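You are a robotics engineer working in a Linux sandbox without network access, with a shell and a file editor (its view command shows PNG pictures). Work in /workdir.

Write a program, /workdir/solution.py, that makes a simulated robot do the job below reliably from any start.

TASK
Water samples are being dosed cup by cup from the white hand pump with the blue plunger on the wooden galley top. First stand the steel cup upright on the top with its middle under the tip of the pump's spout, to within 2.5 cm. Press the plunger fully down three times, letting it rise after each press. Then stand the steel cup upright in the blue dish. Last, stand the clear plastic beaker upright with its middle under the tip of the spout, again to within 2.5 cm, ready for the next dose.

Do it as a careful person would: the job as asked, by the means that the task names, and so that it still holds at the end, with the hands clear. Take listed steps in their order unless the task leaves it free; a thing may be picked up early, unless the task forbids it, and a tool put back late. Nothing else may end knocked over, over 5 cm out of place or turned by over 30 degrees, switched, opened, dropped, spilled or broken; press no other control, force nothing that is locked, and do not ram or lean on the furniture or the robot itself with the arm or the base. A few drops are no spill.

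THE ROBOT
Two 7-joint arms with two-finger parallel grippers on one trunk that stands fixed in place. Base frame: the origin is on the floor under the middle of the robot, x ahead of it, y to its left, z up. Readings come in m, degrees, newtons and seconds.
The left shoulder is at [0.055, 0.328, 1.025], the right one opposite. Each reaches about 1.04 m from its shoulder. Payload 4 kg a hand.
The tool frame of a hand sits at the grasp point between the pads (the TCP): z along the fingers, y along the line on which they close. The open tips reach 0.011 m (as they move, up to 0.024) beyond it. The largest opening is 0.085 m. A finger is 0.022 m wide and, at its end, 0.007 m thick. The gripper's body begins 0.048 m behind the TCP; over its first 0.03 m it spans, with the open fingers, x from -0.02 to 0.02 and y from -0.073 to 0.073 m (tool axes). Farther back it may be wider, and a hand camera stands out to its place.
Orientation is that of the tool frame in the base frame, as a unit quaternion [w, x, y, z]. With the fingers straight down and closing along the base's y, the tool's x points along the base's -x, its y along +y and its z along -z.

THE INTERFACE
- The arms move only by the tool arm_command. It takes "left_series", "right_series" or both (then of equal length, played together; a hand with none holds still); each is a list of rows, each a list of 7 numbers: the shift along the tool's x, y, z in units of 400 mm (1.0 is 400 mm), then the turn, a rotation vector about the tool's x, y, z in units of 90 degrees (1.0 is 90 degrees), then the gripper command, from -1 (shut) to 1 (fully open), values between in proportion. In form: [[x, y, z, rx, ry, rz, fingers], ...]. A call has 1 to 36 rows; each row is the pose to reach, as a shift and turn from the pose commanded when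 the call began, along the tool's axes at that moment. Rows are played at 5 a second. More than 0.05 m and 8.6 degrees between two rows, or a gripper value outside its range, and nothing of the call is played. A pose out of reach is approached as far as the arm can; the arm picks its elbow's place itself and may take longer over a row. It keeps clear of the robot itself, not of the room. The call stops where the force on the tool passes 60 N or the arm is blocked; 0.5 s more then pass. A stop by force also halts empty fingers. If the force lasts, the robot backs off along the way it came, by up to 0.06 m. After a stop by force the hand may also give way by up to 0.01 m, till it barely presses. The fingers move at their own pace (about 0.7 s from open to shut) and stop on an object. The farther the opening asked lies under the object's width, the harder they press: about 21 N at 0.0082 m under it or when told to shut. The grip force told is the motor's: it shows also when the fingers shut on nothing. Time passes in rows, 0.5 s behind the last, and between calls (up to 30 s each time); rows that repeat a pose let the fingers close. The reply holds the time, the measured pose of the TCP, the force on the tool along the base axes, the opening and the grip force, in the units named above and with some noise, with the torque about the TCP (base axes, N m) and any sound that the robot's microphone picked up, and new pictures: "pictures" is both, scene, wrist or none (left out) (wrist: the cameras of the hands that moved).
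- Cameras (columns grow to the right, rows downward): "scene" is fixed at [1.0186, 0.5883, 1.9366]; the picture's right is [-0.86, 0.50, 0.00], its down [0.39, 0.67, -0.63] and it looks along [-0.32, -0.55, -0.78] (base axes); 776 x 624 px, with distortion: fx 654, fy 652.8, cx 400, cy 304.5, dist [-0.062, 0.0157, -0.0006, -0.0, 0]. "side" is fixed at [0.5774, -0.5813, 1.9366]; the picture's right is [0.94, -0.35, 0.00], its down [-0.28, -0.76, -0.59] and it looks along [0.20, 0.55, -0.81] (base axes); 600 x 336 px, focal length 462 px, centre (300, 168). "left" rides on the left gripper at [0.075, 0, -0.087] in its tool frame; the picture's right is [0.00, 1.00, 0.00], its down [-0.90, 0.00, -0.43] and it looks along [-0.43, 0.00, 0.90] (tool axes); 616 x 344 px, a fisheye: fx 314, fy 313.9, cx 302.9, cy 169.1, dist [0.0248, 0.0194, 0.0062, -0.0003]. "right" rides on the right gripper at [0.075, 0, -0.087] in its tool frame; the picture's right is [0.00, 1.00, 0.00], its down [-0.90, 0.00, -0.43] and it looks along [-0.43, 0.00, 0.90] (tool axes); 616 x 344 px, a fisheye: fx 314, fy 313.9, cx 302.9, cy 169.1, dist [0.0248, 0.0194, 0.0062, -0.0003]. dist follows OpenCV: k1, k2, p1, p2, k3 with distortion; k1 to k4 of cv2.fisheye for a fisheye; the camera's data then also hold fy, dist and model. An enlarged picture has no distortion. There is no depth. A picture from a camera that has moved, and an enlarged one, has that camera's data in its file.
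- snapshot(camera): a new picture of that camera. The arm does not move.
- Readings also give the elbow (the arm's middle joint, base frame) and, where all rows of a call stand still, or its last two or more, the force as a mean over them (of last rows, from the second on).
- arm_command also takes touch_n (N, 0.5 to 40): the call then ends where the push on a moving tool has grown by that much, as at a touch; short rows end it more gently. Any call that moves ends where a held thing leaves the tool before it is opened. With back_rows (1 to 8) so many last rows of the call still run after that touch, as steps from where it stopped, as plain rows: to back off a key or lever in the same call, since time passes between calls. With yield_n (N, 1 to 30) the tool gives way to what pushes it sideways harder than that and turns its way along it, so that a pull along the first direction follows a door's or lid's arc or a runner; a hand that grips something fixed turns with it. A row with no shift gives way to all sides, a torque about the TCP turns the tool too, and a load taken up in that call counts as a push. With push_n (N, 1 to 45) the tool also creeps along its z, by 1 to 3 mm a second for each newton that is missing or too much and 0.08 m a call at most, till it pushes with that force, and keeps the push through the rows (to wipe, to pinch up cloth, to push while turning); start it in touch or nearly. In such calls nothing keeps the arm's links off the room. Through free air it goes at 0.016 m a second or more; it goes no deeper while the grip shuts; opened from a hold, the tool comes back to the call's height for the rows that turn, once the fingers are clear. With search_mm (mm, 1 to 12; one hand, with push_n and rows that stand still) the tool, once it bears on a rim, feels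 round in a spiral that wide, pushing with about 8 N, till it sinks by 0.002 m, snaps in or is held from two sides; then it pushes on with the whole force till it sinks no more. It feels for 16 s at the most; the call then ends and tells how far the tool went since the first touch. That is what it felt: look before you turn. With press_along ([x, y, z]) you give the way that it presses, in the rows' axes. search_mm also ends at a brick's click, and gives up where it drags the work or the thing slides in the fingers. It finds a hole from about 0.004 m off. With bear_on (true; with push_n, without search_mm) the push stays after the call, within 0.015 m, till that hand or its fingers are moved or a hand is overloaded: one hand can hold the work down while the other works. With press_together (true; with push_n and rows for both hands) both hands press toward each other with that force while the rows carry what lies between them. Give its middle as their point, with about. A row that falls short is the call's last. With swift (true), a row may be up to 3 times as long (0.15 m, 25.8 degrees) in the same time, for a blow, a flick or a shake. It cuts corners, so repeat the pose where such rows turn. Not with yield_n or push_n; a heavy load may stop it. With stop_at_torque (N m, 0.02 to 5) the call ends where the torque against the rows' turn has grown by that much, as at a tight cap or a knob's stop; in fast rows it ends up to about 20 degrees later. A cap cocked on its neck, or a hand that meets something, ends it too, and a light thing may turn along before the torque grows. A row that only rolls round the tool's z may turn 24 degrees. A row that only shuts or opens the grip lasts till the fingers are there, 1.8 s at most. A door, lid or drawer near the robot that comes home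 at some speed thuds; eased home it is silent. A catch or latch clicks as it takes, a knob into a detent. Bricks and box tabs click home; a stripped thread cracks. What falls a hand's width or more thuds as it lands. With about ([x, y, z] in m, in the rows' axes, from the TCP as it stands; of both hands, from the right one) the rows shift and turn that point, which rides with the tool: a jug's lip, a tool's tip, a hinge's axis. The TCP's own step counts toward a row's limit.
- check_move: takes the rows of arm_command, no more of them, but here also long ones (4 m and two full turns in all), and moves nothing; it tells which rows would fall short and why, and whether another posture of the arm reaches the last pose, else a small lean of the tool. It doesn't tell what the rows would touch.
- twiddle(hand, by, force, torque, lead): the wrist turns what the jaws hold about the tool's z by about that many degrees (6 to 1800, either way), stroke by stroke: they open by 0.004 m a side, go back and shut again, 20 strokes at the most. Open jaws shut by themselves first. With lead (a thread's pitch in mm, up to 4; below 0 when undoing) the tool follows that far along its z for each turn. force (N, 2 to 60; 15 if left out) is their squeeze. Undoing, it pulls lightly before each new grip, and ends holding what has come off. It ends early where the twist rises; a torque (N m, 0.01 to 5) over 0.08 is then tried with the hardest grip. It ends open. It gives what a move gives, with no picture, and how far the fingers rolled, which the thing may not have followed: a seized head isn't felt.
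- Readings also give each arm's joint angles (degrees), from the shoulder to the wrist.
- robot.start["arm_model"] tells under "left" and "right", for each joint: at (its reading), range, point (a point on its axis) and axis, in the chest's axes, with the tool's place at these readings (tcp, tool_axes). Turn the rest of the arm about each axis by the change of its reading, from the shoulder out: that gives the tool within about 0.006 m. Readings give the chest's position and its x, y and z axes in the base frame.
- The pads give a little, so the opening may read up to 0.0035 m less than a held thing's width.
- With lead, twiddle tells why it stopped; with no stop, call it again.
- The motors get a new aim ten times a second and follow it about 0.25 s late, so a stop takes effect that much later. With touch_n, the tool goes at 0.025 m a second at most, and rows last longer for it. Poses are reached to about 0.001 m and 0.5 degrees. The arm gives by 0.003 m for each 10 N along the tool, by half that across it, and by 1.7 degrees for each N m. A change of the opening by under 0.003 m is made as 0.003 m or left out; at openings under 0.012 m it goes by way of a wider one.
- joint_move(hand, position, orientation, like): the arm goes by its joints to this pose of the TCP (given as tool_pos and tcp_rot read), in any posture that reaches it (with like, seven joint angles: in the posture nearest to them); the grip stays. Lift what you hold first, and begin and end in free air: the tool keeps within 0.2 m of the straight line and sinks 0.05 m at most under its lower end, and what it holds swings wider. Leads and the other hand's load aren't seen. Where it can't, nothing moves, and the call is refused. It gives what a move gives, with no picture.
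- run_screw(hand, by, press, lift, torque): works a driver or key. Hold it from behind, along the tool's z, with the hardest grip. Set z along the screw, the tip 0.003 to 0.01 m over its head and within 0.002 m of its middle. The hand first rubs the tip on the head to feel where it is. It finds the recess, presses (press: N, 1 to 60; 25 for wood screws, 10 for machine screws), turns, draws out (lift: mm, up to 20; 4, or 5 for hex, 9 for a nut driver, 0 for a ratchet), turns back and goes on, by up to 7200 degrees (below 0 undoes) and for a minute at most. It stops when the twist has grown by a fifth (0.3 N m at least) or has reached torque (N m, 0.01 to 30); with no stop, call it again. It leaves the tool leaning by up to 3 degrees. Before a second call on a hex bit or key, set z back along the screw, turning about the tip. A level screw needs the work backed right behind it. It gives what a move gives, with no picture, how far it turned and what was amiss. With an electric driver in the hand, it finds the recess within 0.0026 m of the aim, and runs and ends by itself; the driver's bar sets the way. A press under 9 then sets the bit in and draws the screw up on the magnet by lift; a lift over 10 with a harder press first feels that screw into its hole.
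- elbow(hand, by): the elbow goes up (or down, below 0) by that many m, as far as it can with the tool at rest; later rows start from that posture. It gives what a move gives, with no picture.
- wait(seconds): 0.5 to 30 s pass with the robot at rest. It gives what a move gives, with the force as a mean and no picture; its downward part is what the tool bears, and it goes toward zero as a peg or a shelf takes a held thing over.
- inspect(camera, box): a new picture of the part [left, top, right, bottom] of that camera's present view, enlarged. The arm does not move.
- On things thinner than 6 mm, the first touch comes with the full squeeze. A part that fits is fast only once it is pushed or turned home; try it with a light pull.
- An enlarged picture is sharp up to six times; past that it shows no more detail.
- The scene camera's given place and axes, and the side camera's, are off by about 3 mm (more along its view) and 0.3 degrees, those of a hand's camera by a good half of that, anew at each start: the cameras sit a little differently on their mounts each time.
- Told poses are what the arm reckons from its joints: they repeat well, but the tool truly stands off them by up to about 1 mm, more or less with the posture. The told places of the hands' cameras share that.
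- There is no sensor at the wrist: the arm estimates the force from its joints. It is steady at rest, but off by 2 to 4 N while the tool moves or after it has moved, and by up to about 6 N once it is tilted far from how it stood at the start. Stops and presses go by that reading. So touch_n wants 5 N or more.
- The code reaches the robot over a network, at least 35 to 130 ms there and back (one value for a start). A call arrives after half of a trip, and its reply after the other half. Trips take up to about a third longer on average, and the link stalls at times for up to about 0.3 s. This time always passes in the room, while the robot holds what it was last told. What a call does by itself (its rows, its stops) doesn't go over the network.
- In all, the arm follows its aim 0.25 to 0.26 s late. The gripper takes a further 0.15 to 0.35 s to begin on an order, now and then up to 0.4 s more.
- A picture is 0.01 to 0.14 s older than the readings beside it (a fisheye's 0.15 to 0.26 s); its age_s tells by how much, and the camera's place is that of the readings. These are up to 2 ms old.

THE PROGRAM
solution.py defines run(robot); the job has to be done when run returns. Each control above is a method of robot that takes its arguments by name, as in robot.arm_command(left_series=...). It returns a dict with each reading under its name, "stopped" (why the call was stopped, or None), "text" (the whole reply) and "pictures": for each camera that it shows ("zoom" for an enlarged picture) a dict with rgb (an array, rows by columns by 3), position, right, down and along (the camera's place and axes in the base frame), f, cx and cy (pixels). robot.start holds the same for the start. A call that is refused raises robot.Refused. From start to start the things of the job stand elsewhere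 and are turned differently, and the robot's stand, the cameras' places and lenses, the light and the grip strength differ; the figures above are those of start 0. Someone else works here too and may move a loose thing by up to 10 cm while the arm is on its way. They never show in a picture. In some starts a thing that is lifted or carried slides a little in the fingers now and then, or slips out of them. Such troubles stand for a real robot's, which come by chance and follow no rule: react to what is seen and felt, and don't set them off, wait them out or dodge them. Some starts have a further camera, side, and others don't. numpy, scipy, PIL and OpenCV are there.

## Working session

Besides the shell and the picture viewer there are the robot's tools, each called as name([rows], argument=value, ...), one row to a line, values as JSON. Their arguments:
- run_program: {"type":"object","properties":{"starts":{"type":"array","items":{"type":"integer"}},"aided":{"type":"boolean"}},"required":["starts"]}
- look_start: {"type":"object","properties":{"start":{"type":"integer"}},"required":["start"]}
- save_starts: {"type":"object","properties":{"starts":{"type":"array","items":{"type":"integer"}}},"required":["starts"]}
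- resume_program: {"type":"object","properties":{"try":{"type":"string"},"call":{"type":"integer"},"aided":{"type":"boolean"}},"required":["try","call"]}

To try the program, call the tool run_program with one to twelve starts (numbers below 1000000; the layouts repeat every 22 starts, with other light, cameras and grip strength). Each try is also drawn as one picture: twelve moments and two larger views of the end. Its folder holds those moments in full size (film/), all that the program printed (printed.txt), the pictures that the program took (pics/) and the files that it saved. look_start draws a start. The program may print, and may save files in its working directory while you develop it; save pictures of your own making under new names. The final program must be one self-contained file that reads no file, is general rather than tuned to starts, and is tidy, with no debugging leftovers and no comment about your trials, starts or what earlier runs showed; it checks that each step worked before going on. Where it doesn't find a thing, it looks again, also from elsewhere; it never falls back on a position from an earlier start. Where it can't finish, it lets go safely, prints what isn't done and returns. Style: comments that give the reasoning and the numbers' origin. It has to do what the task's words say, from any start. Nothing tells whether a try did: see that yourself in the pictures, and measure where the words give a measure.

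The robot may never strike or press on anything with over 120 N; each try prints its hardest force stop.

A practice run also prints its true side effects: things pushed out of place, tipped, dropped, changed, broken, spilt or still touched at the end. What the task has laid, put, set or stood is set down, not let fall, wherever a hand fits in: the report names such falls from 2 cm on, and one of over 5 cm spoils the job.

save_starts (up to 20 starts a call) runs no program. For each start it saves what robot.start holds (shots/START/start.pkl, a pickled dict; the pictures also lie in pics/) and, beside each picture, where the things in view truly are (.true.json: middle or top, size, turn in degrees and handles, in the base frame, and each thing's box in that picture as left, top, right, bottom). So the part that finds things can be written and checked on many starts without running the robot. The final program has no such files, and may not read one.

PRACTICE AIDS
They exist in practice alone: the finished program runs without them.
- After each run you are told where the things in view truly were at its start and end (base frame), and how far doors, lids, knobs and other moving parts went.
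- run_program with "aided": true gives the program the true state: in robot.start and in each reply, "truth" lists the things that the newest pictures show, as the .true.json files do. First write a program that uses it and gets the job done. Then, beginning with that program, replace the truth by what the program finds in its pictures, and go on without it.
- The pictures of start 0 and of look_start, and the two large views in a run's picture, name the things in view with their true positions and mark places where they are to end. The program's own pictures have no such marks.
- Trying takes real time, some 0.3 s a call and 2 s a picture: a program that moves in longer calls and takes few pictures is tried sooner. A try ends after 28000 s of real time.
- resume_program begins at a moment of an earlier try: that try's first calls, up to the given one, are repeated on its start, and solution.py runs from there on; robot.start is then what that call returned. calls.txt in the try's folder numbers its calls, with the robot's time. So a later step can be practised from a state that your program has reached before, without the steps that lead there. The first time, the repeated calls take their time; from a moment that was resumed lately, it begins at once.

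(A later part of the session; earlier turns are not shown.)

```bash
cd /workdir; awk '$1>=147 && $1<=228 || /^==|^>>>/' runs/021_start121/log.txt | cut -c1-220 | sed -n 1,90p
```

```text
== begin right [0.4871 0.0395 1.1600 h-8 d30.0] [0.5602 0.0297 1.0045 h-8 d30.0] [0.6160 0.0222 0.9720 h-8 d30.0] carry [0.6160 0.0222 0.9840 h-8 d30.0] [0.6423 -0.0109 0.9840 h-9 d30.0] [0.6423 -0.0109 1.0250 h-9 d30.0]
== begin right [0.7418 -0.3104 1.1600 h2 d30.0] [0.9417 -0.3046 1.1315 h2 d30.0] [0.9417 -0.3046 1.0865 h2 d30.0] carry cost 0.00 q [ 38.  21.  50.  96. -68.  20.  59.]
== begin right [0.7216 -0.2793 1.1600 h-8 d30.0] [0.7947 -0.2890 1.0045 h-8 d30.0] [0.8505 -0.2964 0.9720 h-8 d30.0] carry [0.8505 -0.2964 0.9840 h-8 d30.0] [0.7547 -0.1567 0.9840 h14 d30.0] [0.7599 -0.1147 0.9840 h19 d3
 147.6 play 14 r [0.8031 -0.2289 0.9840 h1 d30.1] miss 2.2 F [ 2.2 -3.5  0.2] w 0.0716 g 21 q [  49   54   67   97 -124   30   85]  
 147.6 look #22 pump 0.959,-0.304 sc0.84 e4 | dish 0.776,0.011 sc1.00 e4 |  cup 0.804,-0.229 held e5 dz-14 | aker 0.586,-0.120 sc0.97 e2
 149.1 has_slid SLID
>>> Planning anew: the steel cup has slid in the fingers.
 152.5 play 9 r [0.8035 -0.2282 0.9862 h0 d29.6] miss 0.0 F [ 0.2 -2.6 -1. ] w 0.0716 g 21 q [  49   54   67   98 -125   31   86]  stopped in row 3 (right hand): the force on the tool changed by as much as was asked; the
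 152.5 lower early 14.2
 153.7 play 3 r [0.8035 -0.2282 0.9862 h0 d29.6] miss 0.1 F [ 1.7 -1.9 -2. ] w 0.0851 g 0 q [  49   54   66   97 -123   30   85]  
 156.1 play 9 r [0.7470 -0.2287 1.0183 h0 d29.6] miss 0.9 F [ 1.4 -1.  -3.2] w 0.0851 g 0 q [  56   47   71  106 -122   31   88]  
 156.1 look #23 pump 0.959,-0.304 ri0.41 e4 | dish 0.776,0.011 ri0.43 e4 |  cup 0.808,-0.228 ri0.89 e1 | aker 0.586,-0.120 - e2
 160.1 play 15 r [0.6277 -0.2300 1.1600 h0 d30.1] miss 0.7 F [ 1.4 -1.9 -3.5] w 0.0851 g 0 q [ 92  22  98 112 -68  18  51]  
 160.1 look #24 pump 0.959,-0.304 ri0.68 e4 | dish 0.776,0.011 sc1.00 e4 |  cup 0.808,-0.228 ri0.92 e1 | aker 0.586,-0.120 sc0.98 e2
== begin right [0.6796 -0.2454 1.1600 h8 d30.0] [0.7527 -0.2354 1.0045 h8 d30.0] [0.8084 -0.2278 0.9720 h8 d30.0] carry [0.8084 -0.2278 0.9840 h8 d30.0] [0.9109 -0.0919 0.9840 h27 d30.0] [0.8658 -0.0575 0.9840 h33 d30.0]
 165.8 swing r [0.6793 -0.2456 1.1596 h7 d29.9] miss 0.0 F [ 1.  -0.6 -3.1] w 0.0851 g 0 q [ 51  12  52 106 -63  13  58]  
 166.6 play 1 r [0.6796 -0.2454 1.1600 h8 d30.0] miss 1.1 F [ 1.4 -1.6 -2.4] w 0.0851 g 0 q [ 50  12  51 105 -64  14  60]  
 166.6 look #25 pump 0.957,-0.302 ri0.89 e4 | dish 0.776,0.011 sc1.00 e4 |  cup 0.808,-0.227 ri0.88 e1 | aker 0.586,-0.120 sc0.98 e2
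 166.6 aim_at [0.8084 -0.2274 0.9720 h8 d30.0]
 170.5 play 14 r [0.7307 -0.2380 1.0511 h8 d30.0] miss 1.3 F [ 0. -2. -3.] w 0.0851 g 0 q [  40   28   45  108 -124   21  113]  
 170.5 look #26 pump 0.957,-0.302 ri0.55 e4 | dish 0.776,0.011 ri0.84 e4 |  cup 0.808,-0.228 ri0.87 e2 | aker 0.586,-0.120 - e2
 170.5 aim_at [0.8082 -0.2283 0.9720 h8 d30.0]
 172.8 play 6 r [0.7524 -0.2359 1.0045 h8 d30.0] miss 0.4 F [ 0.3 -0.9 -1.4] w 0.0851 g 0 q [  40   37   48  107 -132   28  116]  
 172.8 look #27 pump 0.957,-0.302 ri0.47 e4 | dish 0.776,0.011 ri0.56 e4 |  cup 0.808,-0.228 ri0.88 e2 | aker 0.586,-0.120 - e2
 172.8 aim_at [0.8078 -0.2280 0.9720 h8 d30.0]
 176.2 play 12 r [0.8078 -0.2280 0.9720 h8 d30.0] miss 0.4 F [ 1.6 -2.  -3.1] w 0.0851 g 0 q [  34   45   44   97 -132   29  112]  
 177.9 play 3 r [0.8080 -0.2277 0.9721 h8 d30.0] miss 0.8 F [ 0.6 -2.6 -2.2] w 0.0699 g 39 q [  35   45   44   97 -132   28  112]  
 179.1 play 3 r [0.8080 -0.2277 0.9721 h8 d30.0] miss 0.8 F [ 0.6 -2.8 -2.2] w 0.0699 g 20 q [  35   45   44   97 -132   28  112]  
 179.1 note_grip [-0.0012  0.0015  0.0017]
 179.1 delivery [0.8080 -0.2277 0.9840 h8 d30.0] [0.9107 -0.0921 0.9840 h22 d30.0] [0.8657 -0.0576 0.9840 h26 d30.0] [0.8657 -0.0576 1.0250 h26 d30.0] [0.7756 0.0113 1.0250 h36 d30.0] [0.7756 0.0113 0.9760 h36 d30.0]
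 183.1 play 14 r [0.8593 -0.1599 0.9840 h15 d30.0] miss 0.9 F [-0.1 -3.2 -3.1] w 0.0695 g 19 q [  29   48   34   82 -116   22  101]  
 183.1 look #28 pump 0.957,-0.302 si0.82 e4 | dish 0.776,0.011 sc1.00 e4 |  cup 0.859,-0.160 held e2 tilt3 dz5 | aker 0.586,-0.120 sc0.98 e2
 187.6 play 12 r [0.9107 -0.0921 0.9840 h22 d30.0] miss 0.6 F [-0.7 -1.3 -4.2] w 0.0695 g 20 q [ 26  55  30  64 -94  23  79]  
 187.6 look #29 pump 0.957,-0.302 si0.82 e4 | dish 0.776,0.011 sc1.00 e4 |  cup 0.911,-0.092 held e4 tilt4 dz4 | aker 0.586,-0.120 sc0.99 e2
 191.3 play 8 r [0.8657 -0.0576 0.9840 h26 d30.0] miss 0.7 F [ 1.6 -2.9 -3.2] w 0.0695 g 20 q [  29   50   27   73 -102   24   92]  
 191.3 look #30 pump 0.957,-0.302 sc0.85 e4 | dish 0.776,0.011 sc0.86 e4 |  cup 0.865,-0.057 held e3 tilt3 dz5 | aker 0.586,-0.120 sc0.99 e2
 194.7 play 6 r [0.8657 -0.0576 1.0250 h26 d30.0] miss 0.2 F [ 0.8 -1.6 -5.2] w 0.0695 g 19 q [ 29  48  29  70 -90  25  80]  
 194.7 look #31 pump 0.957,-0.302 si0.82 e4 | dish 0.776,0.011 sc1.00 e4 |  cup 0.866,-0.058 held e2 tilt3 dz7 | aker 0.586,-0.120 sc0.98 e2
 196.3 has_slid SLID
>>> Planning anew: the steel cup has slid in the fingers.
 203.4 play 22 r [0.8662 -0.0580 0.9659 h27 d30.1] miss 0.0 F [ 1.6 -0.3  0.5] w 0.0695 g 18 q [  28   52   25   74 -107   23   98]  stopped in row 22 (right hand): the force on the tool changed by as much as was asked; 
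 203.4 lower early -6.1
 204.6 play 3 r [0.8662 -0.0580 0.9659 h27 d30.1] miss 0.1 F [ 1.4 -0.5  0.2] w 0.0847 g 0 q [  28   52   25   74 -107   23   98]  
 207.0 play 9 r [0.8159 -0.0831 0.9985 h27 d30.1] miss 0.8 F [ 1.6 -0.4 -2.6] w 0.0847 g 0 q [  30   43   27   86 -112   26  106]  
 207.0 look #32 pump 0.957,-0.302 - e4 | dish 0.776,0.011 ri0.61 e4 |  cup 0.866,-0.056 ri0.85 e1 | aker 0.586,-0.120 - e2
 210.3 play 11 r [0.7080 -0.1369 1.1600 h26 d29.9] miss 1.1 F [ 0.6 -1.4 -3.5] w 0.0847 g 0 q [ 34  18  32  95 -73  26  75]  
 210.3 look #33 pump 0.958,-0.301 ri0.88 e2 | dish 0.779,0.011 ri0.82 e1 |  cup 0.866,-0.056 ri0.88 e1 | aker 0.586,-0.120 sc0.98 e2
== begin right [0.7651 -0.1375 1.1600 h39 d30.0] [0.8226 -0.0913 1.0045 h39 d30.0] [0.8665 -0.0561 0.9720 h39 d30.0] carry [0.8665 -0.0561 1.0250 h39 d30.0] [0.8228 -0.0224 1.0250 h37 d30.0] [0.7791 0.0113 1.0250 h35 d30
 214.2 swing r [0.7654 -0.1380 1.1596 h39 d30.1] miss 0.0 F [-1.  -1.3 -2.3] w 0.0847 g 0 q [ 22  29  31  79 -77  48  81]  
 215.0 play 1 r [0.7651 -0.1375 1.1600 h39 d30.0] miss 0.4 F [-0.7 -1.3 -2.1] w 0.0847 g 0 q [ 22  29  31  79 -77  48  81]  
 215.0 look #34 pump 0.958,-0.301 sc0.85 e2 | dish 0.779,0.011 ri0.79 e1 |  cup 0.867,-0.056 ri0.88 e1 | aker 0.586,-0.120 sc0.98 e2
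 215.0 aim_at [0.8672 -0.0559 0.9720 h39 d30.0]
 217.4 play 7 r [0.8061 -0.1050 1.0511 h39 d30.0] miss 0.9 F [-0.5 -0.9 -1. ] w 0.0847 g 0 q [ 20  40  25  80 -91  41  96]  
 217.4 look #35 pump 0.958,-0.301 - e2 | dish 0.779,0.010 ri0.79 e2 |  cup 0.866,-0.057 ri0.90 e2 | aker 0.586,-0.120 - e2
 217.4 aim_at [0.8665 -0.0569 0.9720 h39 d30.0]
 219.5 play 5 r [0.8226 -0.0921 1.0045 h39 d30.0] miss 1.0 F [ 0.  -1.9 -2.1] w 0.0847 g 0 q [ 20  45  23  79 -97  39 102]  
 219.5 look #36 pump 0.958,-0.301 - e2 | dish 0.779,0.010 ri0.75 e2 |  cup 0.866,-0.056 ri0.92 e2 | aker 0.586,-0.120 - e2
 219.5 aim_at [0.8663 -0.0563 0.9720 h39 d30.0]
 223.0 play 12 r [0.8663 -0.0563 0.9720 h39 d30.0] miss 0.2 F [-1.4 -0.9  0. ] w 0.0847 g 0 q [ 20  53  22  68 -96  36  98]  
 224.7 play 3 r [0.8662 -0.0565 0.9720 h39 d29.9] miss 0.4 F [-0.6 -0.3  0. ] w 0.0716 g 38 q [ 20  53  22  68 -96  36  97]  
 225.9 play 3 r [0.8662 -0.0565 0.9720 h39 d29.9] miss 0.4 F [-0.3 -0.4  0.3] w 0.0716 g 21 q [ 20  53  22  68 -96  36  97]  
 225.9 note_grip [-0.0006  0.0015  0.0006]
 225.9 delivery [0.8662 -0.0565 1.0250 h39 d29.9] [0.8226 -0.0233 1.0250 h42 d29.9] [0.7791 0.0099 1.0250 h45 d29.9] [0.7791 0.0099 0.9760 h45 d29.9]
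== begin right [0.4568 -0.1011 1.1600 h-8 d30.0] [0.5298 -0.1116 1.0045 h-8 d30.0] [0.5855 -0.1195 0.9720 h-8 d30.0] carry [0.5855 -0.1195 0.9840 h-8 d30.0] [0.7218 -0.2102 0.9840 h-8 d30.0] [0.8580 -0.3009 0.9840 h-8 d3
>>> Done: the dosed cup stands in the dish and the beaker under the spout.
>>> robot time 299.3 looks 50
```

View /workdir/runs/021_start121/film.png

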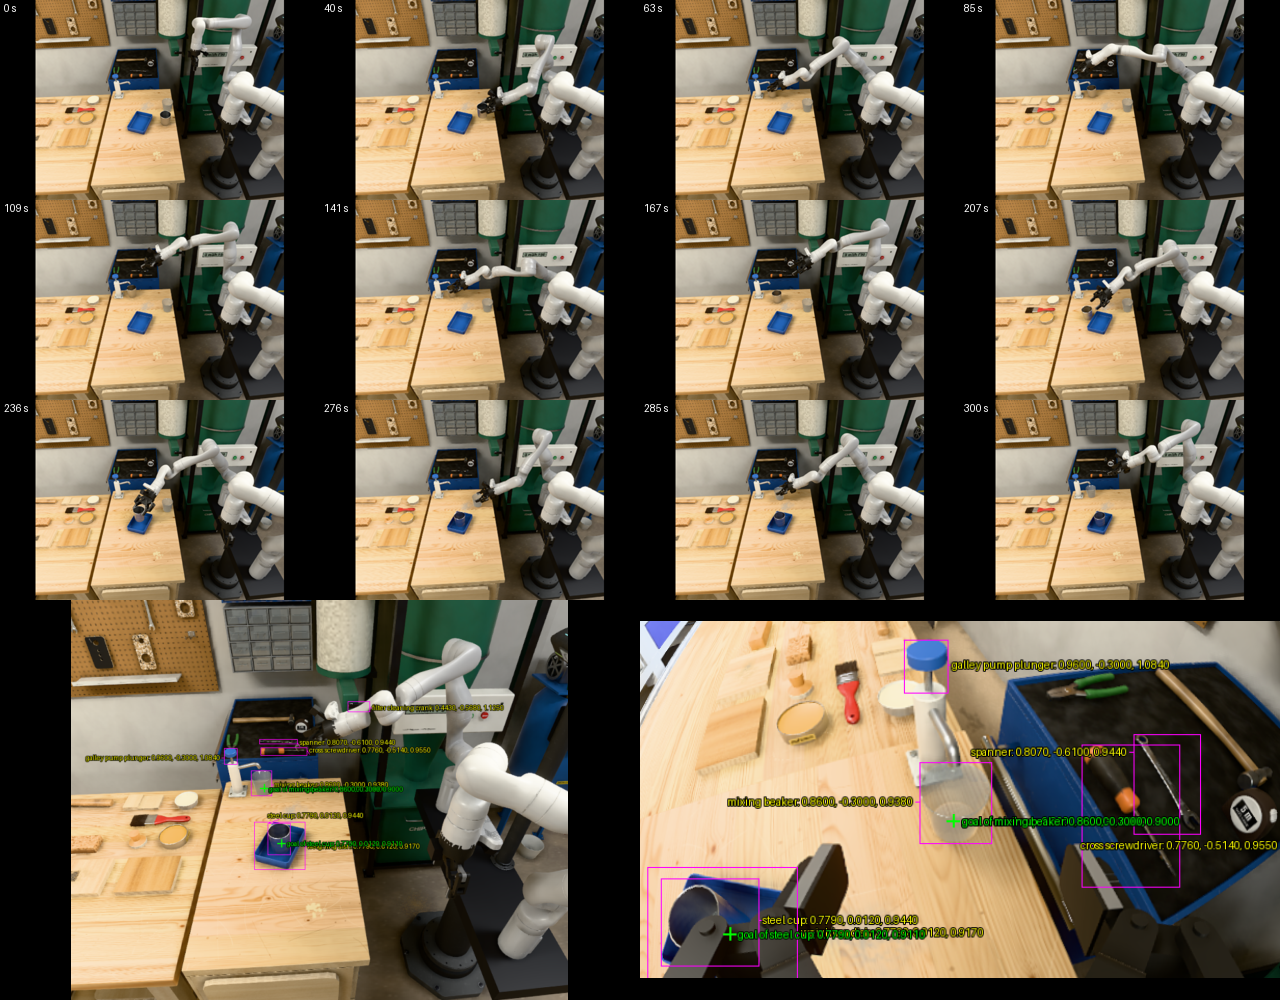

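run_program(starts=[136,137,138,139,140,141,142,143,144,145,146,147], aided=true)

```text
start 136: the program ran to its end; ended at 303 s after 255 calls; force stops 0; side effects: none; picture: runs/022_start136/film.png
truly, at the start (base frame, m): steel cup middle [0.916, 0.032, 0.94], turned -96.0 degrees; galley top top [0.78, 0.02, 0.9], turned -90.0 degrees; galley pump plunger middle [0.96, -0.3, 1.084], slid to -0.0 (shut 0.0, open 0.03); weighing dish middle [0.831, 0.244, 0.917], turned -59.0 degrees; mixing beaker middle [0.613, -0.128, 0.938], turned 41.0 degrees; filter cleaning crank middle [0.443, -0.568, 1.125], turned to 0.0 degrees (shut 0.0, open 360.0)
truly, at the end (base frame, m): steel cup middle [0.833, 0.248, 0.944], turned -59.0 degrees; galley top top [0.78, 0.02, 0.9], turned -90.0 degrees; galley pump plunger middle [0.96, -0.3, 1.084], slid to -0.0 (shut 0.0, open 0.03); weighing dish middle [0.831, 0.244, 0.917], turned -59.0 degrees; mixing beaker middle [0.863, -0.301, 0.938], turned 6.0 degrees; cross screwdriver middle [0.776, -0.514, 0.955], turned -176.0 degrees; filter cleaning crank middle [0.443, -0.568, 1.125], turned to 0.0 degrees (shut 0.0, open 360.0); spanner middle [0.807, -0.61, 0.944], turned 175.0 degrees
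truly, parts that move: galley pump plunger slides from 0 (shut) to 30 (open) mm: -0 at the start, -0 to 30 on the way, -0 at the end; filter cleaning crank turns from 0 (shut) to 360 (open) degrees: 0 at the start, 0 to 0 on the way, 0 at the end; cutlery drawer slides from 0 (shut) to 320 (open) mm: 0 at the start, 0 to 0 on the way, 0 at the end; galley side flap turns from 0 (shut) to 90 (open) degrees: -0 at the start, -0 to -0 on the way, -0 at the end
Planning anew: the steel cup has slid in the fingers.
Planning anew: the clear beaker has slid in the fingers.
Done: the dosed cup stands in the dish and the beaker under the spout.
robot time 302.9 looks 53

start 137: the program ran to its end; ended at 274 s after 249 calls; force stops 0; side effects: none; picture: runs/022_start137/film.png
truly, at the start (base frame, m): steel cup middle [0.724, 0.036, 0.94], turned 20.0 degrees; galley top top [0.78, 0.02, 0.9], turned -90.0 degrees; galley pump plunger middle [0.96, -0.3, 1.084], slid to -0.0 (shut 0.0, open 0.03); weighing dish middle [0.926, -0.034, 0.917], turned -94.0 degrees; mixing beaker middle [0.751, -0.306, 0.938], turned 175.0 degrees; filter cleaning crank middle [0.443, -0.568, 1.125], turned to 0.0 degrees (shut 0.0, open 360.0); dust extractor start button middle [-0.02, -0.494, 1.11], slid to -0.0 (shut 0.0, open 0.005)
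truly, at the end (base frame, m): steel cup middle [0.926, -0.032, 0.944], turned 15.0 degrees; galley top top [0.78, 0.02, 0.9], turned -90.0 degrees; galley pump plunger middle [0.96, -0.3, 1.084], slid to -0.0 (shut 0.0, open 0.03); weighing dish middle [0.926, -0.034, 0.917], turned -94.0 degrees; mixing beaker middle [0.86, -0.298, 0.938], turned 175.0 degrees; cross screwdriver middle [0.776, -0.514, 0.955], turned -176.0 degrees; filter cleaning crank middle [0.443, -0.568, 1.125], turned to 0.0 degrees (shut 0.0, open 360.0); spanner middle [0.807, -0.61, 0.944], turned 175.0 degrees
truly, parts that move: galley pump plunger slides from 0 (shut) to 30 (open) mm: -0 at the start, -0 to 30 on the way, -0 at the end; filter cleaning crank turns from 0 (shut) to 360 (open) degrees: 0 at the start, 0 to 0 on the way, 0 at the end; dust extractor start button slides from 0 (shut) to 5 (open) mm: -0 at the start, -0 to -0 on the way, -0 at the end; cutlery drawer slides from 0 (shut) to 320 (open) mm: 0 at the start, 0 to 0 on the way, 0 at the end
Planning anew: stopped in row 14 (right hand): the held thing left the tool; the commanded pose is now the measured one.
Planning anew: stopped in row 8 (right hand): the held thing left the tool; the commanded pose is now the measured one.
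Done: the dosed cup stands in the dish and the beaker under the spout.
robot time 273.9 looks 51

start 138: the program ran to its end; ended at 275 s after 228 calls; force stops 0; side effects: none; picture: runs/022_start138/film.png
truly, at the start (base frame, m): steel cup middle [0.675, -0.092, 0.94], turned 121.0 degrees; galley top top [0.78, 0.02, 0.9], turned -90.0 degrees; galley pump plunger middle [0.96, -0.3, 1.084], slid to -0.0 (shut 0.0, open 0.03); weighing dish middle [0.943, 0.074, 0.917], turned 30.0 degrees; mixing beaker middle [0.749, -0.314, 0.938], turned 81.0 degrees; filter cleaning crank middle [0.443, -0.568, 1.125], turned to 0.0 degrees (shut 0.0, open 360.0); dust extractor start button middle [-0.02, -0.494, 1.11], slid to -0.0 (shut 0.0, open 0.005)
truly, at the end (base frame, m): steel cup middle [0.945, 0.073, 0.944], turned 125.0 degrees; galley top top [0.78, 0.02, 0.9], turned -90.0 degrees; galley pump plunger middle [0.96, -0.3, 1.084], slid to -0.0 (shut 0.0, open 0.03); weighing dish middle [0.943, 0.074, 0.917], turned 30.0 degrees; mixing beaker middle [0.859, -0.302, 0.938], turned 82.0 degrees; cross screwdriver middle [0.776, -0.514, 0.955], turned -176.0 degrees; filter cleaning crank middle [0.443, -0.568, 1.125], turned to 0.0 degrees (shut 0.0, open 360.0); spanner middle [0.807, -0.61, 0.944], turned 175.0 degrees
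truly, parts that move: galley pump plunger slides from 0 (shut) to 30 (open) mm: -0 at the start, -0 to 30 on the way, -0 at the end; filter cleaning crank turns from 0 (shut) to 360 (open) degrees: 0 at the start, 0 to 0 on the way, 0 at the end; dust extractor start button slides from 0 (shut) to 5 (open) mm: -0 at the start, -0 to -0 on the way, -0 at the end; cutlery drawer slides from 0 (shut) to 320 (open) mm: 0 at the start, 0 to 0 on the way, 0 at the end
Done: the dosed cup stands in the dish and the beaker under the spout.
robot time 274.1 looks 45

start 139: the program ran to its end; ended at 236 s after 211 calls; force stops 0; side effects: none; picture: runs/022_start139/film.png
truly, at the start (base frame, m): steel cup middle [0.768, -0.011, 0.94], turned 99.0 degrees; galley top top [0.78, 0.02, 0.9], turned -90.0 degrees; galley pump plunger middle [0.96, -0.3, 1.084], slid to -0.0 (shut 0.0, open 0.03); weighing dish middle [0.696, 0.242, 0.917], turned -22.0 degrees; mixing beaker middle [0.897, -0.025, 0.938], turned 76.0 degrees; filter cleaning crank middle [0.443, -0.568, 1.125], turned to 0.0 degrees (shut 0.0, open 360.0); dust extractor start button middle [-0.02, -0.494, 1.11], slid to -0.0 (shut 0.0, open 0.005)
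truly, at the end (base frame, m): steel cup middle [0.696, 0.244, 0.944], turned 116.0 degrees; galley top top [0.78, 0.02, 0.9], turned -90.0 degrees; galley pump plunger middle [0.96, -0.3, 1.084], slid to -0.0 (shut 0.0, open 0.03); weighing dish middle [0.696, 0.242, 0.917], turned -22.0 degrees; mixing beaker middle [0.859, -0.304, 0.938], turned 60.0 degrees; cross screwdriver middle [0.776, -0.514, 0.955], turned -176.0 degrees; filter cleaning crank middle [0.443, -0.568, 1.125], turned to 0.0 degrees (shut 0.0, open 360.0); spanner middle [0.807, -0.61, 0.944], turned 175.0 degrees; tape measure middle [0.696, -0.692, 0.973], turned 175.0 degrees
truly, parts that move: galley pump plunger slides from 0 (shut) to 30 (open) mm: -0 at the start, -0 to 30 on the way, -0 at the end; filter cleaning crank turns from 0 (shut) to 360 (open) degrees: 0 at the start, 0 to 0 on the way, 0 at the end; dust extractor start button slides from 0 (shut) to 5 (open) mm: -0 at the start, -0 to -0 on the way, -0 at the end; cutlery drawer slides from 0 (shut) to 320 (open) mm: 0 at the start, 0 to 0 on the way, 0 at the end; galley side flap turns from 0 (shut) to 90 (open) degrees: -0 at the start, -0 to -0 on the way, -0 at the end
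Done: the dosed cup stands in the dish and the beaker under the spout.
robot time 236.1 looks 43

start 140: the program ran to its end; ended at 225 s after 203 calls; force stops 0; side effects: none; picture: runs/022_start140/film.png
truly, at the start (base frame, m): steel cup middle [0.592, -0.01, 0.94], turned -36.0 degrees; galley top top [0.78, 0.02, 0.9], turned -90.0 degrees; galley pump plunger middle [0.96, -0.3, 1.084], slid to -0.0 (shut 0.0, open 0.03); weighing dish middle [0.732, 0.185, 0.917], turned -127.0 degrees; mixing beaker middle [0.789, -0.139, 0.938], turned 56.0 degrees; filter cleaning crank middle [0.443, -0.568, 1.125], turned to 0.0 degrees (shut 0.0, open 360.0)
truly, at the end (base frame, m): steel cup middle [0.734, 0.187, 0.944], turned -30.0 degrees; galley top top [0.78, 0.02, 0.9], turned -90.0 degrees; galley pump plunger middle [0.96, -0.3, 1.084], slid to -0.0 (shut 0.0, open 0.03); weighing dish middle [0.732, 0.185, 0.917], turned -127.0 degrees; mixing beaker middle [0.859, -0.294, 0.938], turned 34.0 degrees; cross screwdriver middle [0.776, -0.514, 0.955], turned -176.0 degrees; filter cleaning crank middle [0.443, -0.568, 1.125], turned to 0.0 degrees (shut 0.0, open 360.0); spanner middle [0.807, -0.61, 0.944], turned 175.0 degrees; tape measure middle [0.696, -0.692, 0.973], turned 175.0 degrees
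truly, parts that move: galley pump plunger slides from 0 (shut) to 30 (open) mm: -0 at the start, -0 to 30 on the way, -0 at the end; filter cleaning crank turns from 0 (shut) to 360 (open) degrees: 0 at the start, 0 to 0 on the way, 0 at the end; cutlery drawer slides from 0 (shut) to 320 (open) mm: 0 at the start, 0 to 0 on the way, 0 at the end; galley side flap turns from 0 (shut) to 90 (open) degrees: -0 at the start, -0 to -0 on the way, -0 at the end
Done: the dosed cup stands in the dish and the beaker under the spout.
robot time 225.2 looks 41

start 141: the program ran to its end; ended at 319 s after 263 calls; force stops 0; side effects: none; picture: runs/022_start141/film.png
truly, at the start (base frame, m): steel cup middle [0.498, 0.423, 0.94], turned 129.0 degrees; galley top top [0.537, 0.566, 0.9], turned -45.0 degrees; galley pump plunger middle [0.891, 0.467, 1.084], slid to -0.0 (shut 0.0, open 0.03); weighing dish middle [0.428, 0.838, 0.917], turned 93.0 degrees; mixing beaker middle [0.672, 0.327, 0.938], turned -65.0 degrees; dust extractor stop button middle [0.289, -0.409, 1.11], slid to -0.0 (shut 0.0, open 0.005); filter cleaning crank middle [0.715, -0.088, 1.125], turned to 0.0 degrees (shut 0.0, open 360.0)
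truly, at the end (base frame, m): steel cup middle [0.426, 0.838, 0.944], turned 171.0 degrees; galley top top [0.537, 0.566, 0.9], turned -45.0 degrees; galley pump plunger middle [0.891, 0.467, 1.084], slid to -0.0 (shut 0.0, open 0.03); weighing dish middle [0.428, 0.838, 0.917], turned 93.0 degrees; mixing beaker middle [0.82, 0.397, 0.938], turned -60.0 degrees; dust extractor start button middle [0.335, -0.363, 1.11], slid to -0.0 (shut 0.0, open 0.005); dust extractor stop button middle [0.289, -0.409, 1.11], slid to -0.0 (shut 0.0, open 0.005); cross screwdriver middle [0.913, 0.185, 0.955], turned -131.0 degrees; filter cleaning crank middle [0.715, -0.088, 1.125], turned to 0.0 degrees (shut 0.0, open 360.0)
truly, parts that move: galley pump plunger slides from 0 (shut) to 30 (open) mm: -0 at the start, -0 to 30 on the way, -0 at the end; dust extractor stop button slides from 0 (shut) to 5 (open) mm: -0 at the start, -0 to -0 on the way, -0 at the end; filter cleaning crank turns from 0 (shut) to 360 (open) degrees: 0 at the start, 0 to 0 on the way, 0 at the end; dust extractor start button slides from 0 (shut) to 5 (open) mm: -0 at the start, -0 to -0 on the way, -0 at the end; cutlery drawer slides from 0 (shut) to 320 (open) mm: 0 at the start, 0 to 0 on the way, 0 at the end; galley side flap turns from 0 (shut) to 90 (open) degrees: -0 at the start, -0 to -0 on the way, -0 at the end
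Planning anew: the steel cup has slid in the fingers.
Done: the dosed cup stands in the dish and the beaker under the spout.
robot time 318.3 looks 53

start 142: the program ran to its end; ended at 212 s after 188 calls; force stops 0; side effects: none; picture: runs/022_start142/film.png
truly, at the start (base frame, m): steel cup middle [0.52, 0.573, 0.94], turned 55.0 degrees; galley top top [0.537, 0.566, 0.9], turned -45.0 degrees; galley pump plunger middle [0.891, 0.467, 1.084], slid to -0.0 (shut 0.0, open 0.03); weighing dish middle [0.533, 0.772, 0.917], turned -118.0 degrees; mixing beaker middle [0.597, 0.286, 0.938], turned 143.0 degrees; dust extractor start button middle [0.335, -0.363, 1.11], slid to -0.0 (shut 0.0, open 0.005); dust extractor stop button middle [0.289, -0.409, 1.11], slid to -0.0 (shut 0.0, open 0.005); filter cleaning crank middle [0.715, -0.088, 1.125], turned to 0.0 degrees (shut 0.0, open 360.0)
truly, at the end (base frame, m): steel cup middle [0.534, 0.771, 0.944], turned 61.0 degrees; galley top top [0.537, 0.566, 0.9], turned -45.0 degrees; galley pump plunger middle [0.891, 0.467, 1.084], slid to -0.0 (shut 0.0, open 0.03); weighing dish middle [0.533, 0.772, 0.917], turned -118.0 degrees; mixing beaker middle [0.823, 0.395, 0.938], turned 162.0 degrees; dust extractor start button middle [0.335, -0.363, 1.11], slid to -0.0 (shut 0.0, open 0.005); dust extractor stop button middle [0.289, -0.409, 1.11], slid to -0.0 (shut 0.0, open 0.005); cross screwdriver middle [0.913, 0.185, 0.955], turned -131.0 degrees; filter cleaning crank middle [0.715, -0.088, 1.125], turned to 0.0 degrees (shut 0.0, open 360.0)
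truly, parts that move: galley pump plunger slides from 0 (shut) to 30 (open) mm: -0 at the start, -0 to 30 on the way, -0 at the end; dust extractor start button slides from 0 (shut) to 5 (open) mm: -0 at the start, -0 to -0 on the way, -0 at the end; dust extractor stop button slides from 0 (shut) to 5 (open) mm: -0 at the start, -0 to -0 on the way, -0 at the end; filter cleaning crank turns from 0 (shut) to 360 (open) degrees: 0 at the start, 0 to 0 on the way, 0 at the end; cutlery drawer slides from 0 (shut) to 320 (open) mm: 0 at the start, 0 to 0 on the way, 0 at the end; galley side flap turns from 0 (shut) to 90 (open) degrees: -0 at the start, -0 to -0 on the way, -0 at the end
Done: the dosed cup stands in the dish and the beaker under the spout.
robot time 211.3 looks 38

start 143: the program ran to its end; ended at 221 s after 196 calls; force stops 0; side effects: none; picture: runs/022_start143/film.png
truly, at the start (base frame, m): steel cup middle [0.612, 0.011, 0.94], turned 24.0 degrees; galley top top [0.78, 0.02, 0.9], turned -90.0 degrees; galley pump plunger middle [0.96, -0.3, 1.084], slid to -0.0 (shut 0.0, open 0.03); weighing dish middle [0.779, 0.012, 0.917], turned -21.0 degrees; mixing beaker middle [0.587, -0.12, 0.938], turned 76.0 degrees; filter cleaning crank middle [0.443, -0.568, 1.125], turned to 0.0 degrees (shut 0.0, open 360.0); dust extractor start button middle [-0.02, -0.494, 1.11], slid to -0.0 (shut 0.0, open 0.005)
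truly, at the end (base frame, m): steel cup middle [0.779, 0.012, 0.944], turned 22.0 degrees; galley top top [0.78, 0.02, 0.9], turned -90.0 degrees; galley pump plunger middle [0.96, -0.3, 1.084], slid to -0.0 (shut 0.0, open 0.03); weighing dish middle [0.779, 0.012, 0.917], turned -21.0 degrees; mixing beaker middle [0.865, -0.299, 0.938], turned 57.0 degrees; cross screwdriver middle [0.776, -0.514, 0.955], turned -176.0 degrees; filter cleaning crank middle [0.443, -0.568, 1.125], turned to 0.0 degrees (shut 0.0, open 360.0); spanner middle [0.807, -0.61, 0.944], turned 175.0 degrees
truly, parts that move: galley pump plunger slides from 0 (shut) to 30 (open) mm: -0 at the start, -0 to 30 on the way, -0 at the end; filter cleaning crank turns from 0 (shut) to 360 (open) degrees: 0 at the start, 0 to 0 on the way, 0 at the end; dust extractor start button slides from 0 (shut) to 5 (open) mm: -0 at the start, -0 to -0 on the way, -0 at the end; cutlery drawer slides from 0 (shut) to 320 (open) mm: 0 at the start, 0 to 0 on the way, 0 at the end
Done: the dosed cup stands in the dish and the beaker under the spout.
robot time 220.9 looks 39

start 144: the program ran to its end; ended at 253 s after 236 calls; force stops 0; side effects: none; picture: runs/022_start144/film.png
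truly, at the start (base frame, m): steel cup middle [0.482, -0.378, 0.94], turned -29.0 degrees; galley top top [0.636, -0.467, 0.9], turned -135.0 degrees; galley pump plunger middle [0.537, -0.82, 1.084], slid to -0.0 (shut 0.0, open 0.03); weighing dish middle [0.752, -0.18, 0.917], turned 83.0 degrees; mixing beaker middle [0.709, -0.487, 0.938], turned 6.0 degrees
truly, at the end (base frame, m): steel cup middle [0.75, -0.178, 0.944], turned -9.0 degrees; galley top top [0.636, -0.467, 0.9], turned -135.0 degrees; galley pump plunger middle [0.537, -0.82, 1.084], slid to -0.0 (shut 0.0, open 0.03); weighing dish middle [0.752, -0.179, 0.917], turned 83.0 degrees; mixing beaker middle [0.47, -0.755, 0.938], turned -39.0 degrees; cross screwdriver middle [0.256, -0.842, 0.955], turned 139.0 degrees; filter cleaning crank middle [-0.017, -0.644, 1.125], turned to 0.0 degrees (shut 0.0, open 360.0); spanner middle [0.21, -0.931, 0.944], turned 130.0 degrees
truly, parts that move: galley pump plunger slides from 0 (shut) to 30 (open) mm: -0 at the start, -0 to 30 on the way, -0 at the end; filter cleaning crank turns from 0 (shut) to 360 (open) degrees: 0 at the start, 0 to 0 on the way, 0 at the end; cutlery drawer slides from 0 (shut) to 320 (open) mm: 0 at the start, 0 to 0 on the way, 0 at the end; galley side flap turns from 0 (shut) to 90 (open) degrees: -0 at the start, -0 to -0 on the way, -0 at the end
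Planning anew: the clear beaker has slid in the fingers.
Done: the dosed cup stands in the dish and the beaker under the spout.
robot time 252.9 looks 48

start 145: the program ran to its end; ended at 230 s after 190 calls; force stops 0; side effects: none; picture: runs/022_start145/film.png
truly, at the start (base frame, m): steel cup middle [0.779, 0.064, 0.94], turned 89.0 degrees; galley top top [0.78, 0.02, 0.9], turned -90.0 degrees; galley pump plunger middle [0.96, -0.3, 1.084], slid to -0.0 (shut 0.0, open 0.03); weighing dish middle [0.719, 0.23, 0.917], turned 87.0 degrees; mixing beaker middle [0.697, -0.122, 0.938], turned -24.0 degrees; filter cleaning crank middle [0.443, -0.568, 1.125], turned to 0.0 degrees (shut 0.0, open 360.0)
truly, at the end (base frame, m): steel cup middle [0.725, 0.232, 0.944], turned 100.0 degrees; galley top top [0.78, 0.02, 0.9], turned -90.0 degrees; galley pump plunger middle [0.96, -0.3, 1.084], slid to -0.0 (shut 0.0, open 0.03); weighing dish middle [0.719, 0.23, 0.917], turned 87.0 degrees; mixing beaker middle [0.863, -0.298, 0.938], turned -49.0 degrees; cross screwdriver middle [0.776, -0.514, 0.955], turned -176.0 degrees; filter cleaning crank middle [0.443, -0.568, 1.125], turned to 0.0 degrees (shut 0.0, open 360.0); spanner middle [0.807, -0.61, 0.944], turned 175.0 degrees; tape measure middle [0.696, -0.692, 0.973], turned 175.0 degrees
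truly, parts that move: galley pump plunger slides from 0 (shut) to 30 (open) mm: -0 at the start, -0 to 30 on the way, -0 at the end; filter cleaning crank turns from 0 (shut) to 360 (open) degrees: 0 at the start, 0 to 0 on the way, 0 at the end; cutlery drawer slides from 0 (shut) to 320 (open) mm: 0 at the start, 0 to 0 on the way, 0 at the end; galley side flap turns from 0 (shut) to 90 (open) degrees: -0 at the start, -0 to -0 on the way, -0 at the end
Done: the dosed cup stands in the dish and the beaker under the spout.
robot time 229.7 looks 38

start 146: the program ran to its end; ended at 225 s after 184 calls; force stops 0; side effects: none; picture: runs/022_start146/film.png
truly, at the start (base frame, m): steel cup middle [0.638, -0.146, 0.94], turned 84.0 degrees; galley top top [0.78, 0.02, 0.9], turned -90.0 degrees; galley pump plunger middle [0.96, -0.3, 1.084], slid to -0.0 (shut 0.0, open 0.03); weighing dish middle [0.822, 0.23, 0.917], turned 119.0 degrees; mixing beaker middle [0.732, -0.287, 0.938], turned 159.0 degrees; filter cleaning crank middle [0.443, -0.568, 1.125], turned to 0.0 degrees (shut 0.0, open 360.0)
truly, at the end (base frame, m): steel cup middle [0.823, 0.231, 0.944], turned 103.0 degrees; galley top top [0.78, 0.02, 0.9], turned -90.0 degrees; galley pump plunger middle [0.96, -0.3, 1.084], slid to -0.0 (shut 0.0, open 0.03); weighing dish middle [0.822, 0.23, 0.917], turned 119.0 degrees; mixing beaker middle [0.86, -0.299, 0.938], turned 155.0 degrees; cross screwdriver middle [0.776, -0.514, 0.955], turned -176.0 degrees; filter cleaning crank middle [0.443, -0.568, 1.125], turned to 0.0 degrees (shut 0.0, open 360.0); spanner middle [0.807, -0.61, 0.944], turned 175.0 degrees
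truly, parts that move: galley pump plunger slides from 0 (shut) to 30 (open) mm: -0 at the start, -0 to 30 on the way, -0 at the end; filter cleaning crank turns from 0 (shut) to 360 (open) degrees: 0 at the start, 0 to 0 on the way, 0 at the end; cutlery drawer slides from 0 (shut) to 320 (open) mm: 0 at the start, 0 to 0 on the way, 0 at the end; galley side flap turns from 0 (shut) to 90 (open) degrees: -0 at the start, -0 to -0 on the way, -0 at the end
Done: the dosed cup stands in the dish and the beaker under the spout.
robot time 224.8 looks 36

start 147: the program ran to its end; ended at 228 s after 206 calls; force stops 0; side effects: none; picture: runs/022_start147/film.png
truly, at the start (base frame, m): steel cup middle [0.683, -0.179, 0.94], turned 175.0 degrees; galley top top [0.78, 0.02, 0.9], turned -90.0 degrees; galley pump plunger middle [0.96, -0.3, 1.084], slid to -0.0 (shut 0.0, open 0.03); weighing dish middle [0.827, 0.151, 0.917], turned -157.0 degrees; mixing beaker middle [0.587, -0.29, 0.938], turned -161.0 degrees; filter cleaning crank middle [0.443, -0.568, 1.125], turned to 0.0 degrees (shut 0.0, open 360.0); dust extractor start button middle [-0.02, -0.494, 1.11], slid to -0.0 (shut 0.0, open 0.005)
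truly, at the end (base frame, m): steel cup middle [0.83, 0.156, 0.944], turned -177.0 degrees; galley top top [0.78, 0.02, 0.9], turned -90.0 degrees; galley pump plunger middle [0.96, -0.3, 1.084], slid to -0.0 (shut 0.0, open 0.03); weighing dish middle [0.827, 0.151, 0.917], turned -157.0 degrees; mixing beaker middle [0.864, -0.301, 0.938], turned -153.0 degrees; cross screwdriver middle [0.776, -0.514, 0.955], turned -176.0 degrees; filter cleaning crank middle [0.443, -0.568, 1.125], turned to 0.0 degrees (shut 0.0, open 360.0); spanner middle [0.807, -0.61, 0.944], turned 175.0 degrees
truly, parts that move: galley pump plunger slides from 0 (shut) to 30 (open) mm: -0 at the start, -0 to 30 on the way, -0 at the end; filter cleaning crank turns from 0 (shut) to 360 (open) degrees: 0 at the start, 0 to 0 on the way, 0 at the end; dust extractor start button slides from 0 (shut) to 5 (open) mm: -0 at the start, -0 to -0 on the way, -0 at the end; cutlery drawer slides from 0 (shut) to 320 (open) mm: 0 at the start, 0 to 0 on the way, 0 at the end; galley side flap turns from 0 (shut) to 90 (open) degrees: -0 at the start, -0 to -0 on the way, -0 at the end
Done: the dosed cup stands in the dish and the beaker under the spout.
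robot time 227.7 looks 42
```

```bash
cd /workdir; cat runs/022_start137/log.txt | sed -E 's/pump [0-9.,-]+ [a-z0-9.-]+( e[0-9?]+)? \| //; s/ q \[[^]]*\]//' | cut -c1-190 | awk '/>>>/{print; c=6; for(i=n-9;i<n;i++) print "   < " b[i]; next} {b[n++]=$0; if(c>0){print "   > " $0; c--}}' | head -70
```

```text
>>> Planning anew: stopped in row 14 (right hand): the held thing left the tool; the commanded pose is now the measured one.
   <   22.4 play 5 r [0.6871 0.0083 1.0155 h39 d42.0] miss 0.8 F [-1.2 -2.4  2.1] w 0.0853 g 0  
   <   22.4 look #3 dish 0.925,-0.032 ri1.00 e3 |  cup 0.726,0.038 ri0.83 e2 | aker 0.751,-0.305 - e1
   <   22.4 aim_at [0.7257 0.0375 0.9720 h39 d42.0]
   <   25.9 play 12 r [0.7257 0.0375 0.9720 h39 d42.0] miss 0.6 F [-1.6 -0.7  2.5] w 0.0853 g 0  
   <   27.5 play 3 r [0.7253 0.0372 0.9718 h38 d42.1] miss 0.5 F [-2.4 -1.2  2.9] w 0.0713 g 41  
   <   28.6 play 3 r [0.7253 0.0372 0.9718 h38 d42.1] miss 0.4 F [-2.1 -1.2  2.9] w 0.0713 g 22  
   <   28.6 note_grip [ 0.0004  0.0004 -0.0007]
   <   28.6 delivery [0.7253 0.0372 0.9840 h38 d42.1] [0.7918 -0.1309 0.9840 h15 d42.1] [0.8583 -0.2989 0.9840 h-8 d42.1] [0.8583 -0.2989 0.9720 h-8 d42.1]
   <   32.9 play 14 r [0.7586 -0.0465 0.9850 h27 d41.9] miss 0.0 F [-1.1 -1.7  2.5] w 0.0652 g 5  stopped in row 14 (right hand): the held thing left the tool; the commanded pose is now th
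   >   36.1 play 3 r [0.7586 -0.0465 0.9850 h27 d41.9] miss 0.0 F [-1.2 -2.1  2.2] w 0.0853 g 0  
   >   38.5 play 9 r [0.7155 -0.0685 1.0284 h27 d41.9] miss 0.4 F [-0.3 -2.8  1.3] w 0.0853 g 0  
   >   38.5 look #4 dish 0.925,-0.032 ri0.79 e3 |  cup 0.757,-0.050 ri0.88 e2 | aker 0.751,-0.305 - e1
   >   41.5 play 10 r [0.6087 -0.1233 1.1600 h27 d41.9] miss 0.3 F [ 0.6 -1.8  1.3] w 0.0853 g 0  
   >   41.5 look #5 dish 0.926,-0.032 sc1.00 e2 |  cup 0.757,-0.050 ri0.88 e2 | aker 0.755,-0.305 ri0.73 e4
   > == begin right [0.6368 -0.0988 1.1600 h22 d42.0] [0.7126 -0.0684 1.0155 h22 d42.0] [0.7575 -0.0505 0.9720 h22 d42.0] carry [0.7575 -0.0505 0.9840 h22 d42.0] [0.8094 -0.1745 0.9840 h12 d42.0]
>>> Planning anew: stopped in row 8 (right hand): the held thing left the tool; the commanded pose is now the measured one.
   <   62.2 aim_at [0.7872 0.0202 0.9720 h26 d42.0]
   <   65.7 play 12 r [0.7872 0.0202 0.9720 h26 d42.0] miss 0.7 F [-1.6 -1.4  0.7] w 0.0853 g 0  
   <   67.2 play 3 r [0.7868 0.0202 0.9715 h26 d42.0] miss 1.0 F [-1.3 -1.8  1. ] w 0.0716 g 41  
   <   68.4 play 3 r [0.7868 0.0202 0.9715 h26 d42.0] miss 0.9 F [-1.2 -1.8  1. ] w 0.0716 g 21  
   <   68.4 note_grip [0.0003 0.0009 0.0016]
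   <   68.4 delivery [0.7868 0.0202 0.9840 h26 d42.0] [0.7393 -0.0409 0.9840 h22 d42.0] [0.8600 -0.2969 0.9840 h2 d42.0] [0.8600 -0.2969 0.9720 h2 d42.0]
   <   71.9 play 13 r [0.7393 -0.0409 0.9840 h22 d42.0] miss 0.4 F [ 0.8 -2.   0.9] w 0.0716 g 21  
   <   71.9 look #13 dish 0.928,-0.032 sc1.00 e3 |  cup 0.740,-0.041 held e2 dz-0 | aker 0.753,-0.304 sc0.98 e3
   <   75.4 play 13 r [0.7614 -0.0883 0.9839 h19 d41.9] miss 0.0 F [ 0.  -0.7  2.3] w 0.0724 g 2  stopped in row 8 (right hand): the held thing left the tool; the commanded pose is now the
   >   78.5 play 3 r [0.7614 -0.0883 0.9839 h19 d41.9] miss 0.0 F [-0.5 -0.9  1.6] w 0.0853 g 0  
   >   80.9 play 9 r [0.7156 -0.1037 1.0273 h19 d41.9] miss 0.6 F [-0.9 -1.7  0.9] w 0.0853 g 0  
   >   80.9 look #14 dish 0.928,-0.032 ri0.64 e3 |  cup 0.742,-0.087 ri0.93 e3 | aker 0.753,-0.304 - e3
   >   84.1 play 11 r [0.6019 -0.1425 1.1600 h19 d41.8] miss 0.6 F [ 1.  -1.2  2.4] w 0.0853 g 0  
   >   84.1 look #15 dish 0.928,-0.032 sc1.00 e3 |  cup 0.742,-0.087 ri0.91 e3 | aker 0.753,-0.304 ri0.88 e3
   > == begin right [0.6134 -0.1087 1.1600 h10 d42.0] [0.6939 -0.0950 1.0155 h10 d42.0] [0.7415 -0.0869 0.9720 h10 d42.0] carry [0.7415 -0.0869 0.9840 h10 d42.0] [0.8032 -0.1938 0.9840 h1 d42.0] 
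>>> Done: the dosed cup stands in the dish and the beaker under the spout.
   <  263.6 play 8 r [0.8601 -0.2975 0.9840 h-18 d30.1] miss 0.7 F [-0.8 -2.3  2. ] w 0.0796 g 22  
   <  263.6 look #49 dish 0.925,-0.033 sc0.96 e2 |  cup 0.926,-0.030 sc0.91 e2 | aker 0.861,-0.297 held e1 dz0
   <  267.1 play 9 r [0.8601 -0.2978 0.9721 h-17 d30.0] miss 0.0 F [ 0.2 -1.4  4.3] w 0.0796 g 22  stopped in row 8 (right hand): the force on the tool changed by as much as was asked; the 
   <  267.1 lower early 0.1
   <  268.2 play 3 r [0.8601 -0.2978 0.9721 h-17 d30.0] miss 0.1 F [-1.  -1.1  3.1] w 0.0853 g 0  
   <  270.6 play 9 r [0.8064 -0.2809 1.0046 h-17 d30.0] miss 0.6 F [ 0.1 -1.1  0.4] w 0.0853 g 0  
   <  270.6 look #50 dish 0.925,-0.033 ri0.35 e2 |  cup 0.926,-0.030 - e2 | aker 0.862,-0.298 ri0.74 e2
   <  273.9 play 11 r [0.6917 -0.2444 1.1600 h-17 d30.1] miss 0.7 F [-0.9 -2.8  2.5] w 0.0853 g 0  
   <  273.9 look #51 dish 0.925,-0.033 sc0.96 e2 |  cup 0.926,-0.030 ri0.99 e2 | aker 0.862,-0.298 ri0.67 e2
>>> robot time 273.9 looks 51
   <  263.6 play 8 r [0.8601 -0.2975 0.9840 h-18 d30.1] miss 0.7 F [-0.8 -2.3  2. ] w 0.0796 g 22  
   <  263.6 look #49 dish 0.925,-0.033 sc0.96 e2 |  cup 0.926,-0.030 sc0.91 e2 | aker 0.861,-0.297 held e1 dz0
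   <  267.1 play 9 r [0.8601 -0.2978 0.9721 h-17 d30.0] miss 0.0 F [ 0.2 -1.4  4.3] w 0.0796 g 22  stopped in row 8 (right hand): the force on the tool changed by as much as was asked; the 
   <  267.1 lower early 0.1
   <  268.2 play 3 r [0.8601 -0.2978 0.9721 h-17 d30.0] miss 0.1 F [-1.  -1.1  3.1] w 0.0853 g 0  
   <  270.6 play 9 r [0.8064 -0.2809 1.0046 h-17 d30.0] miss 0.6 F [ 0.1 -1.1  0.4] w 0.0853 g 0  
   <  270.6 look #50 dish 0.925,-0.033 ri0.35 e2 |  cup 0.926,-0.030 - e2 | aker 0.862,-0.298 ri0.74 e2
   <  273.9 play 11 r [0.6917 -0.2444 1.1600 h-17 d30.1] miss 0.7 F [-0.9 -2.8  2.5] w 0.0853 g 0  
   <  273.9 look #51 dish 0.925,-0.033 sc0.96 e2 |  cup 0.926,-0.030 ri0.99 e2 | aker 0.862,-0.298 ri0.67 e2
```

```bash
cd /workdir; for s in 136 137 138 139 140 141 142 143 144 145 146 147; do echo "=== $s"; grep -v " play " runs/022_start$s/log.txt | grep -E "held|early" | grep -E "tilt[3-9]|tilt[0-9][0-9]|dz-?[4-9]|dz-?[0-9][0-9]|early -?[3-9]|early -?[0-9][0-9]" | sed -E 's/pump [0-9.,-]+ [a-z0-9.-]+( e[0-9?]+)? \| //; s/dish [0-9.,-]+ [a-z0-9.-]+( e[0-9?]+)? \| //' | cut -c1-170; done
```

```text
=== 136
 147.0 look #24  cup 0.829,-0.260 held e2 dz-13 | aker 0.612,-0.128 sc1.00 e1
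 152.1 lower early 12.4
 258.2 look #44  cup 0.832,0.248 sc0.87 e1 | aker 0.798,-0.257 held e9 dz-13
 263.4 lower early 13.2
=== 137
=== 138
=== 139
=== 140
=== 141
 194.8 look #32  cup 0.759,0.453 held e3 dz-14 | aker 0.674,0.327 si0.86 e2
 200.3 lower early 13.4
=== 142
=== 143
=== 144
 212.7 look #39  cup 0.753,-0.178 sc0.81 e3 | aker 0.508,-0.667 held e4 dz-12
 217.2 lower early 12.4
=== 145
 141.0 look #20  cup 0.838,-0.207 held e4 tilt3 dz3 | aker 0.699,-0.121 si1.00 e2
 146.0 look #21  cup 0.816,-0.120 held e4 tilt3 dz3 | aker 0.699,-0.121 - e2
 151.0 look #22  cup 0.792,-0.033 held e4 tilt4 dz5 | aker 0.699,-0.121 sc0.77 e2
 155.8 look #23  cup 0.772,0.045 held e4 tilt4 dz4 | aker 0.698,-0.120 sc1.00 e3
 160.3 look #24  cup 0.751,0.120 held e4 tilt4 dz5 | aker 0.699,-0.120 sc1.00 e2
 163.9 look #25  cup 0.752,0.120 held e3 tilt4 dz5 | aker 0.699,-0.120 sc1.00 e2
 167.8 look #26  cup 0.737,0.176 held e3 tilt4 dz5 | aker 0.699,-0.121 sc1.00 e2
 171.7 look #27  cup 0.721,0.232 held e3 tilt4 dz5 | aker 0.699,-0.120 sc1.00 e2
=== 146
=== 147
```

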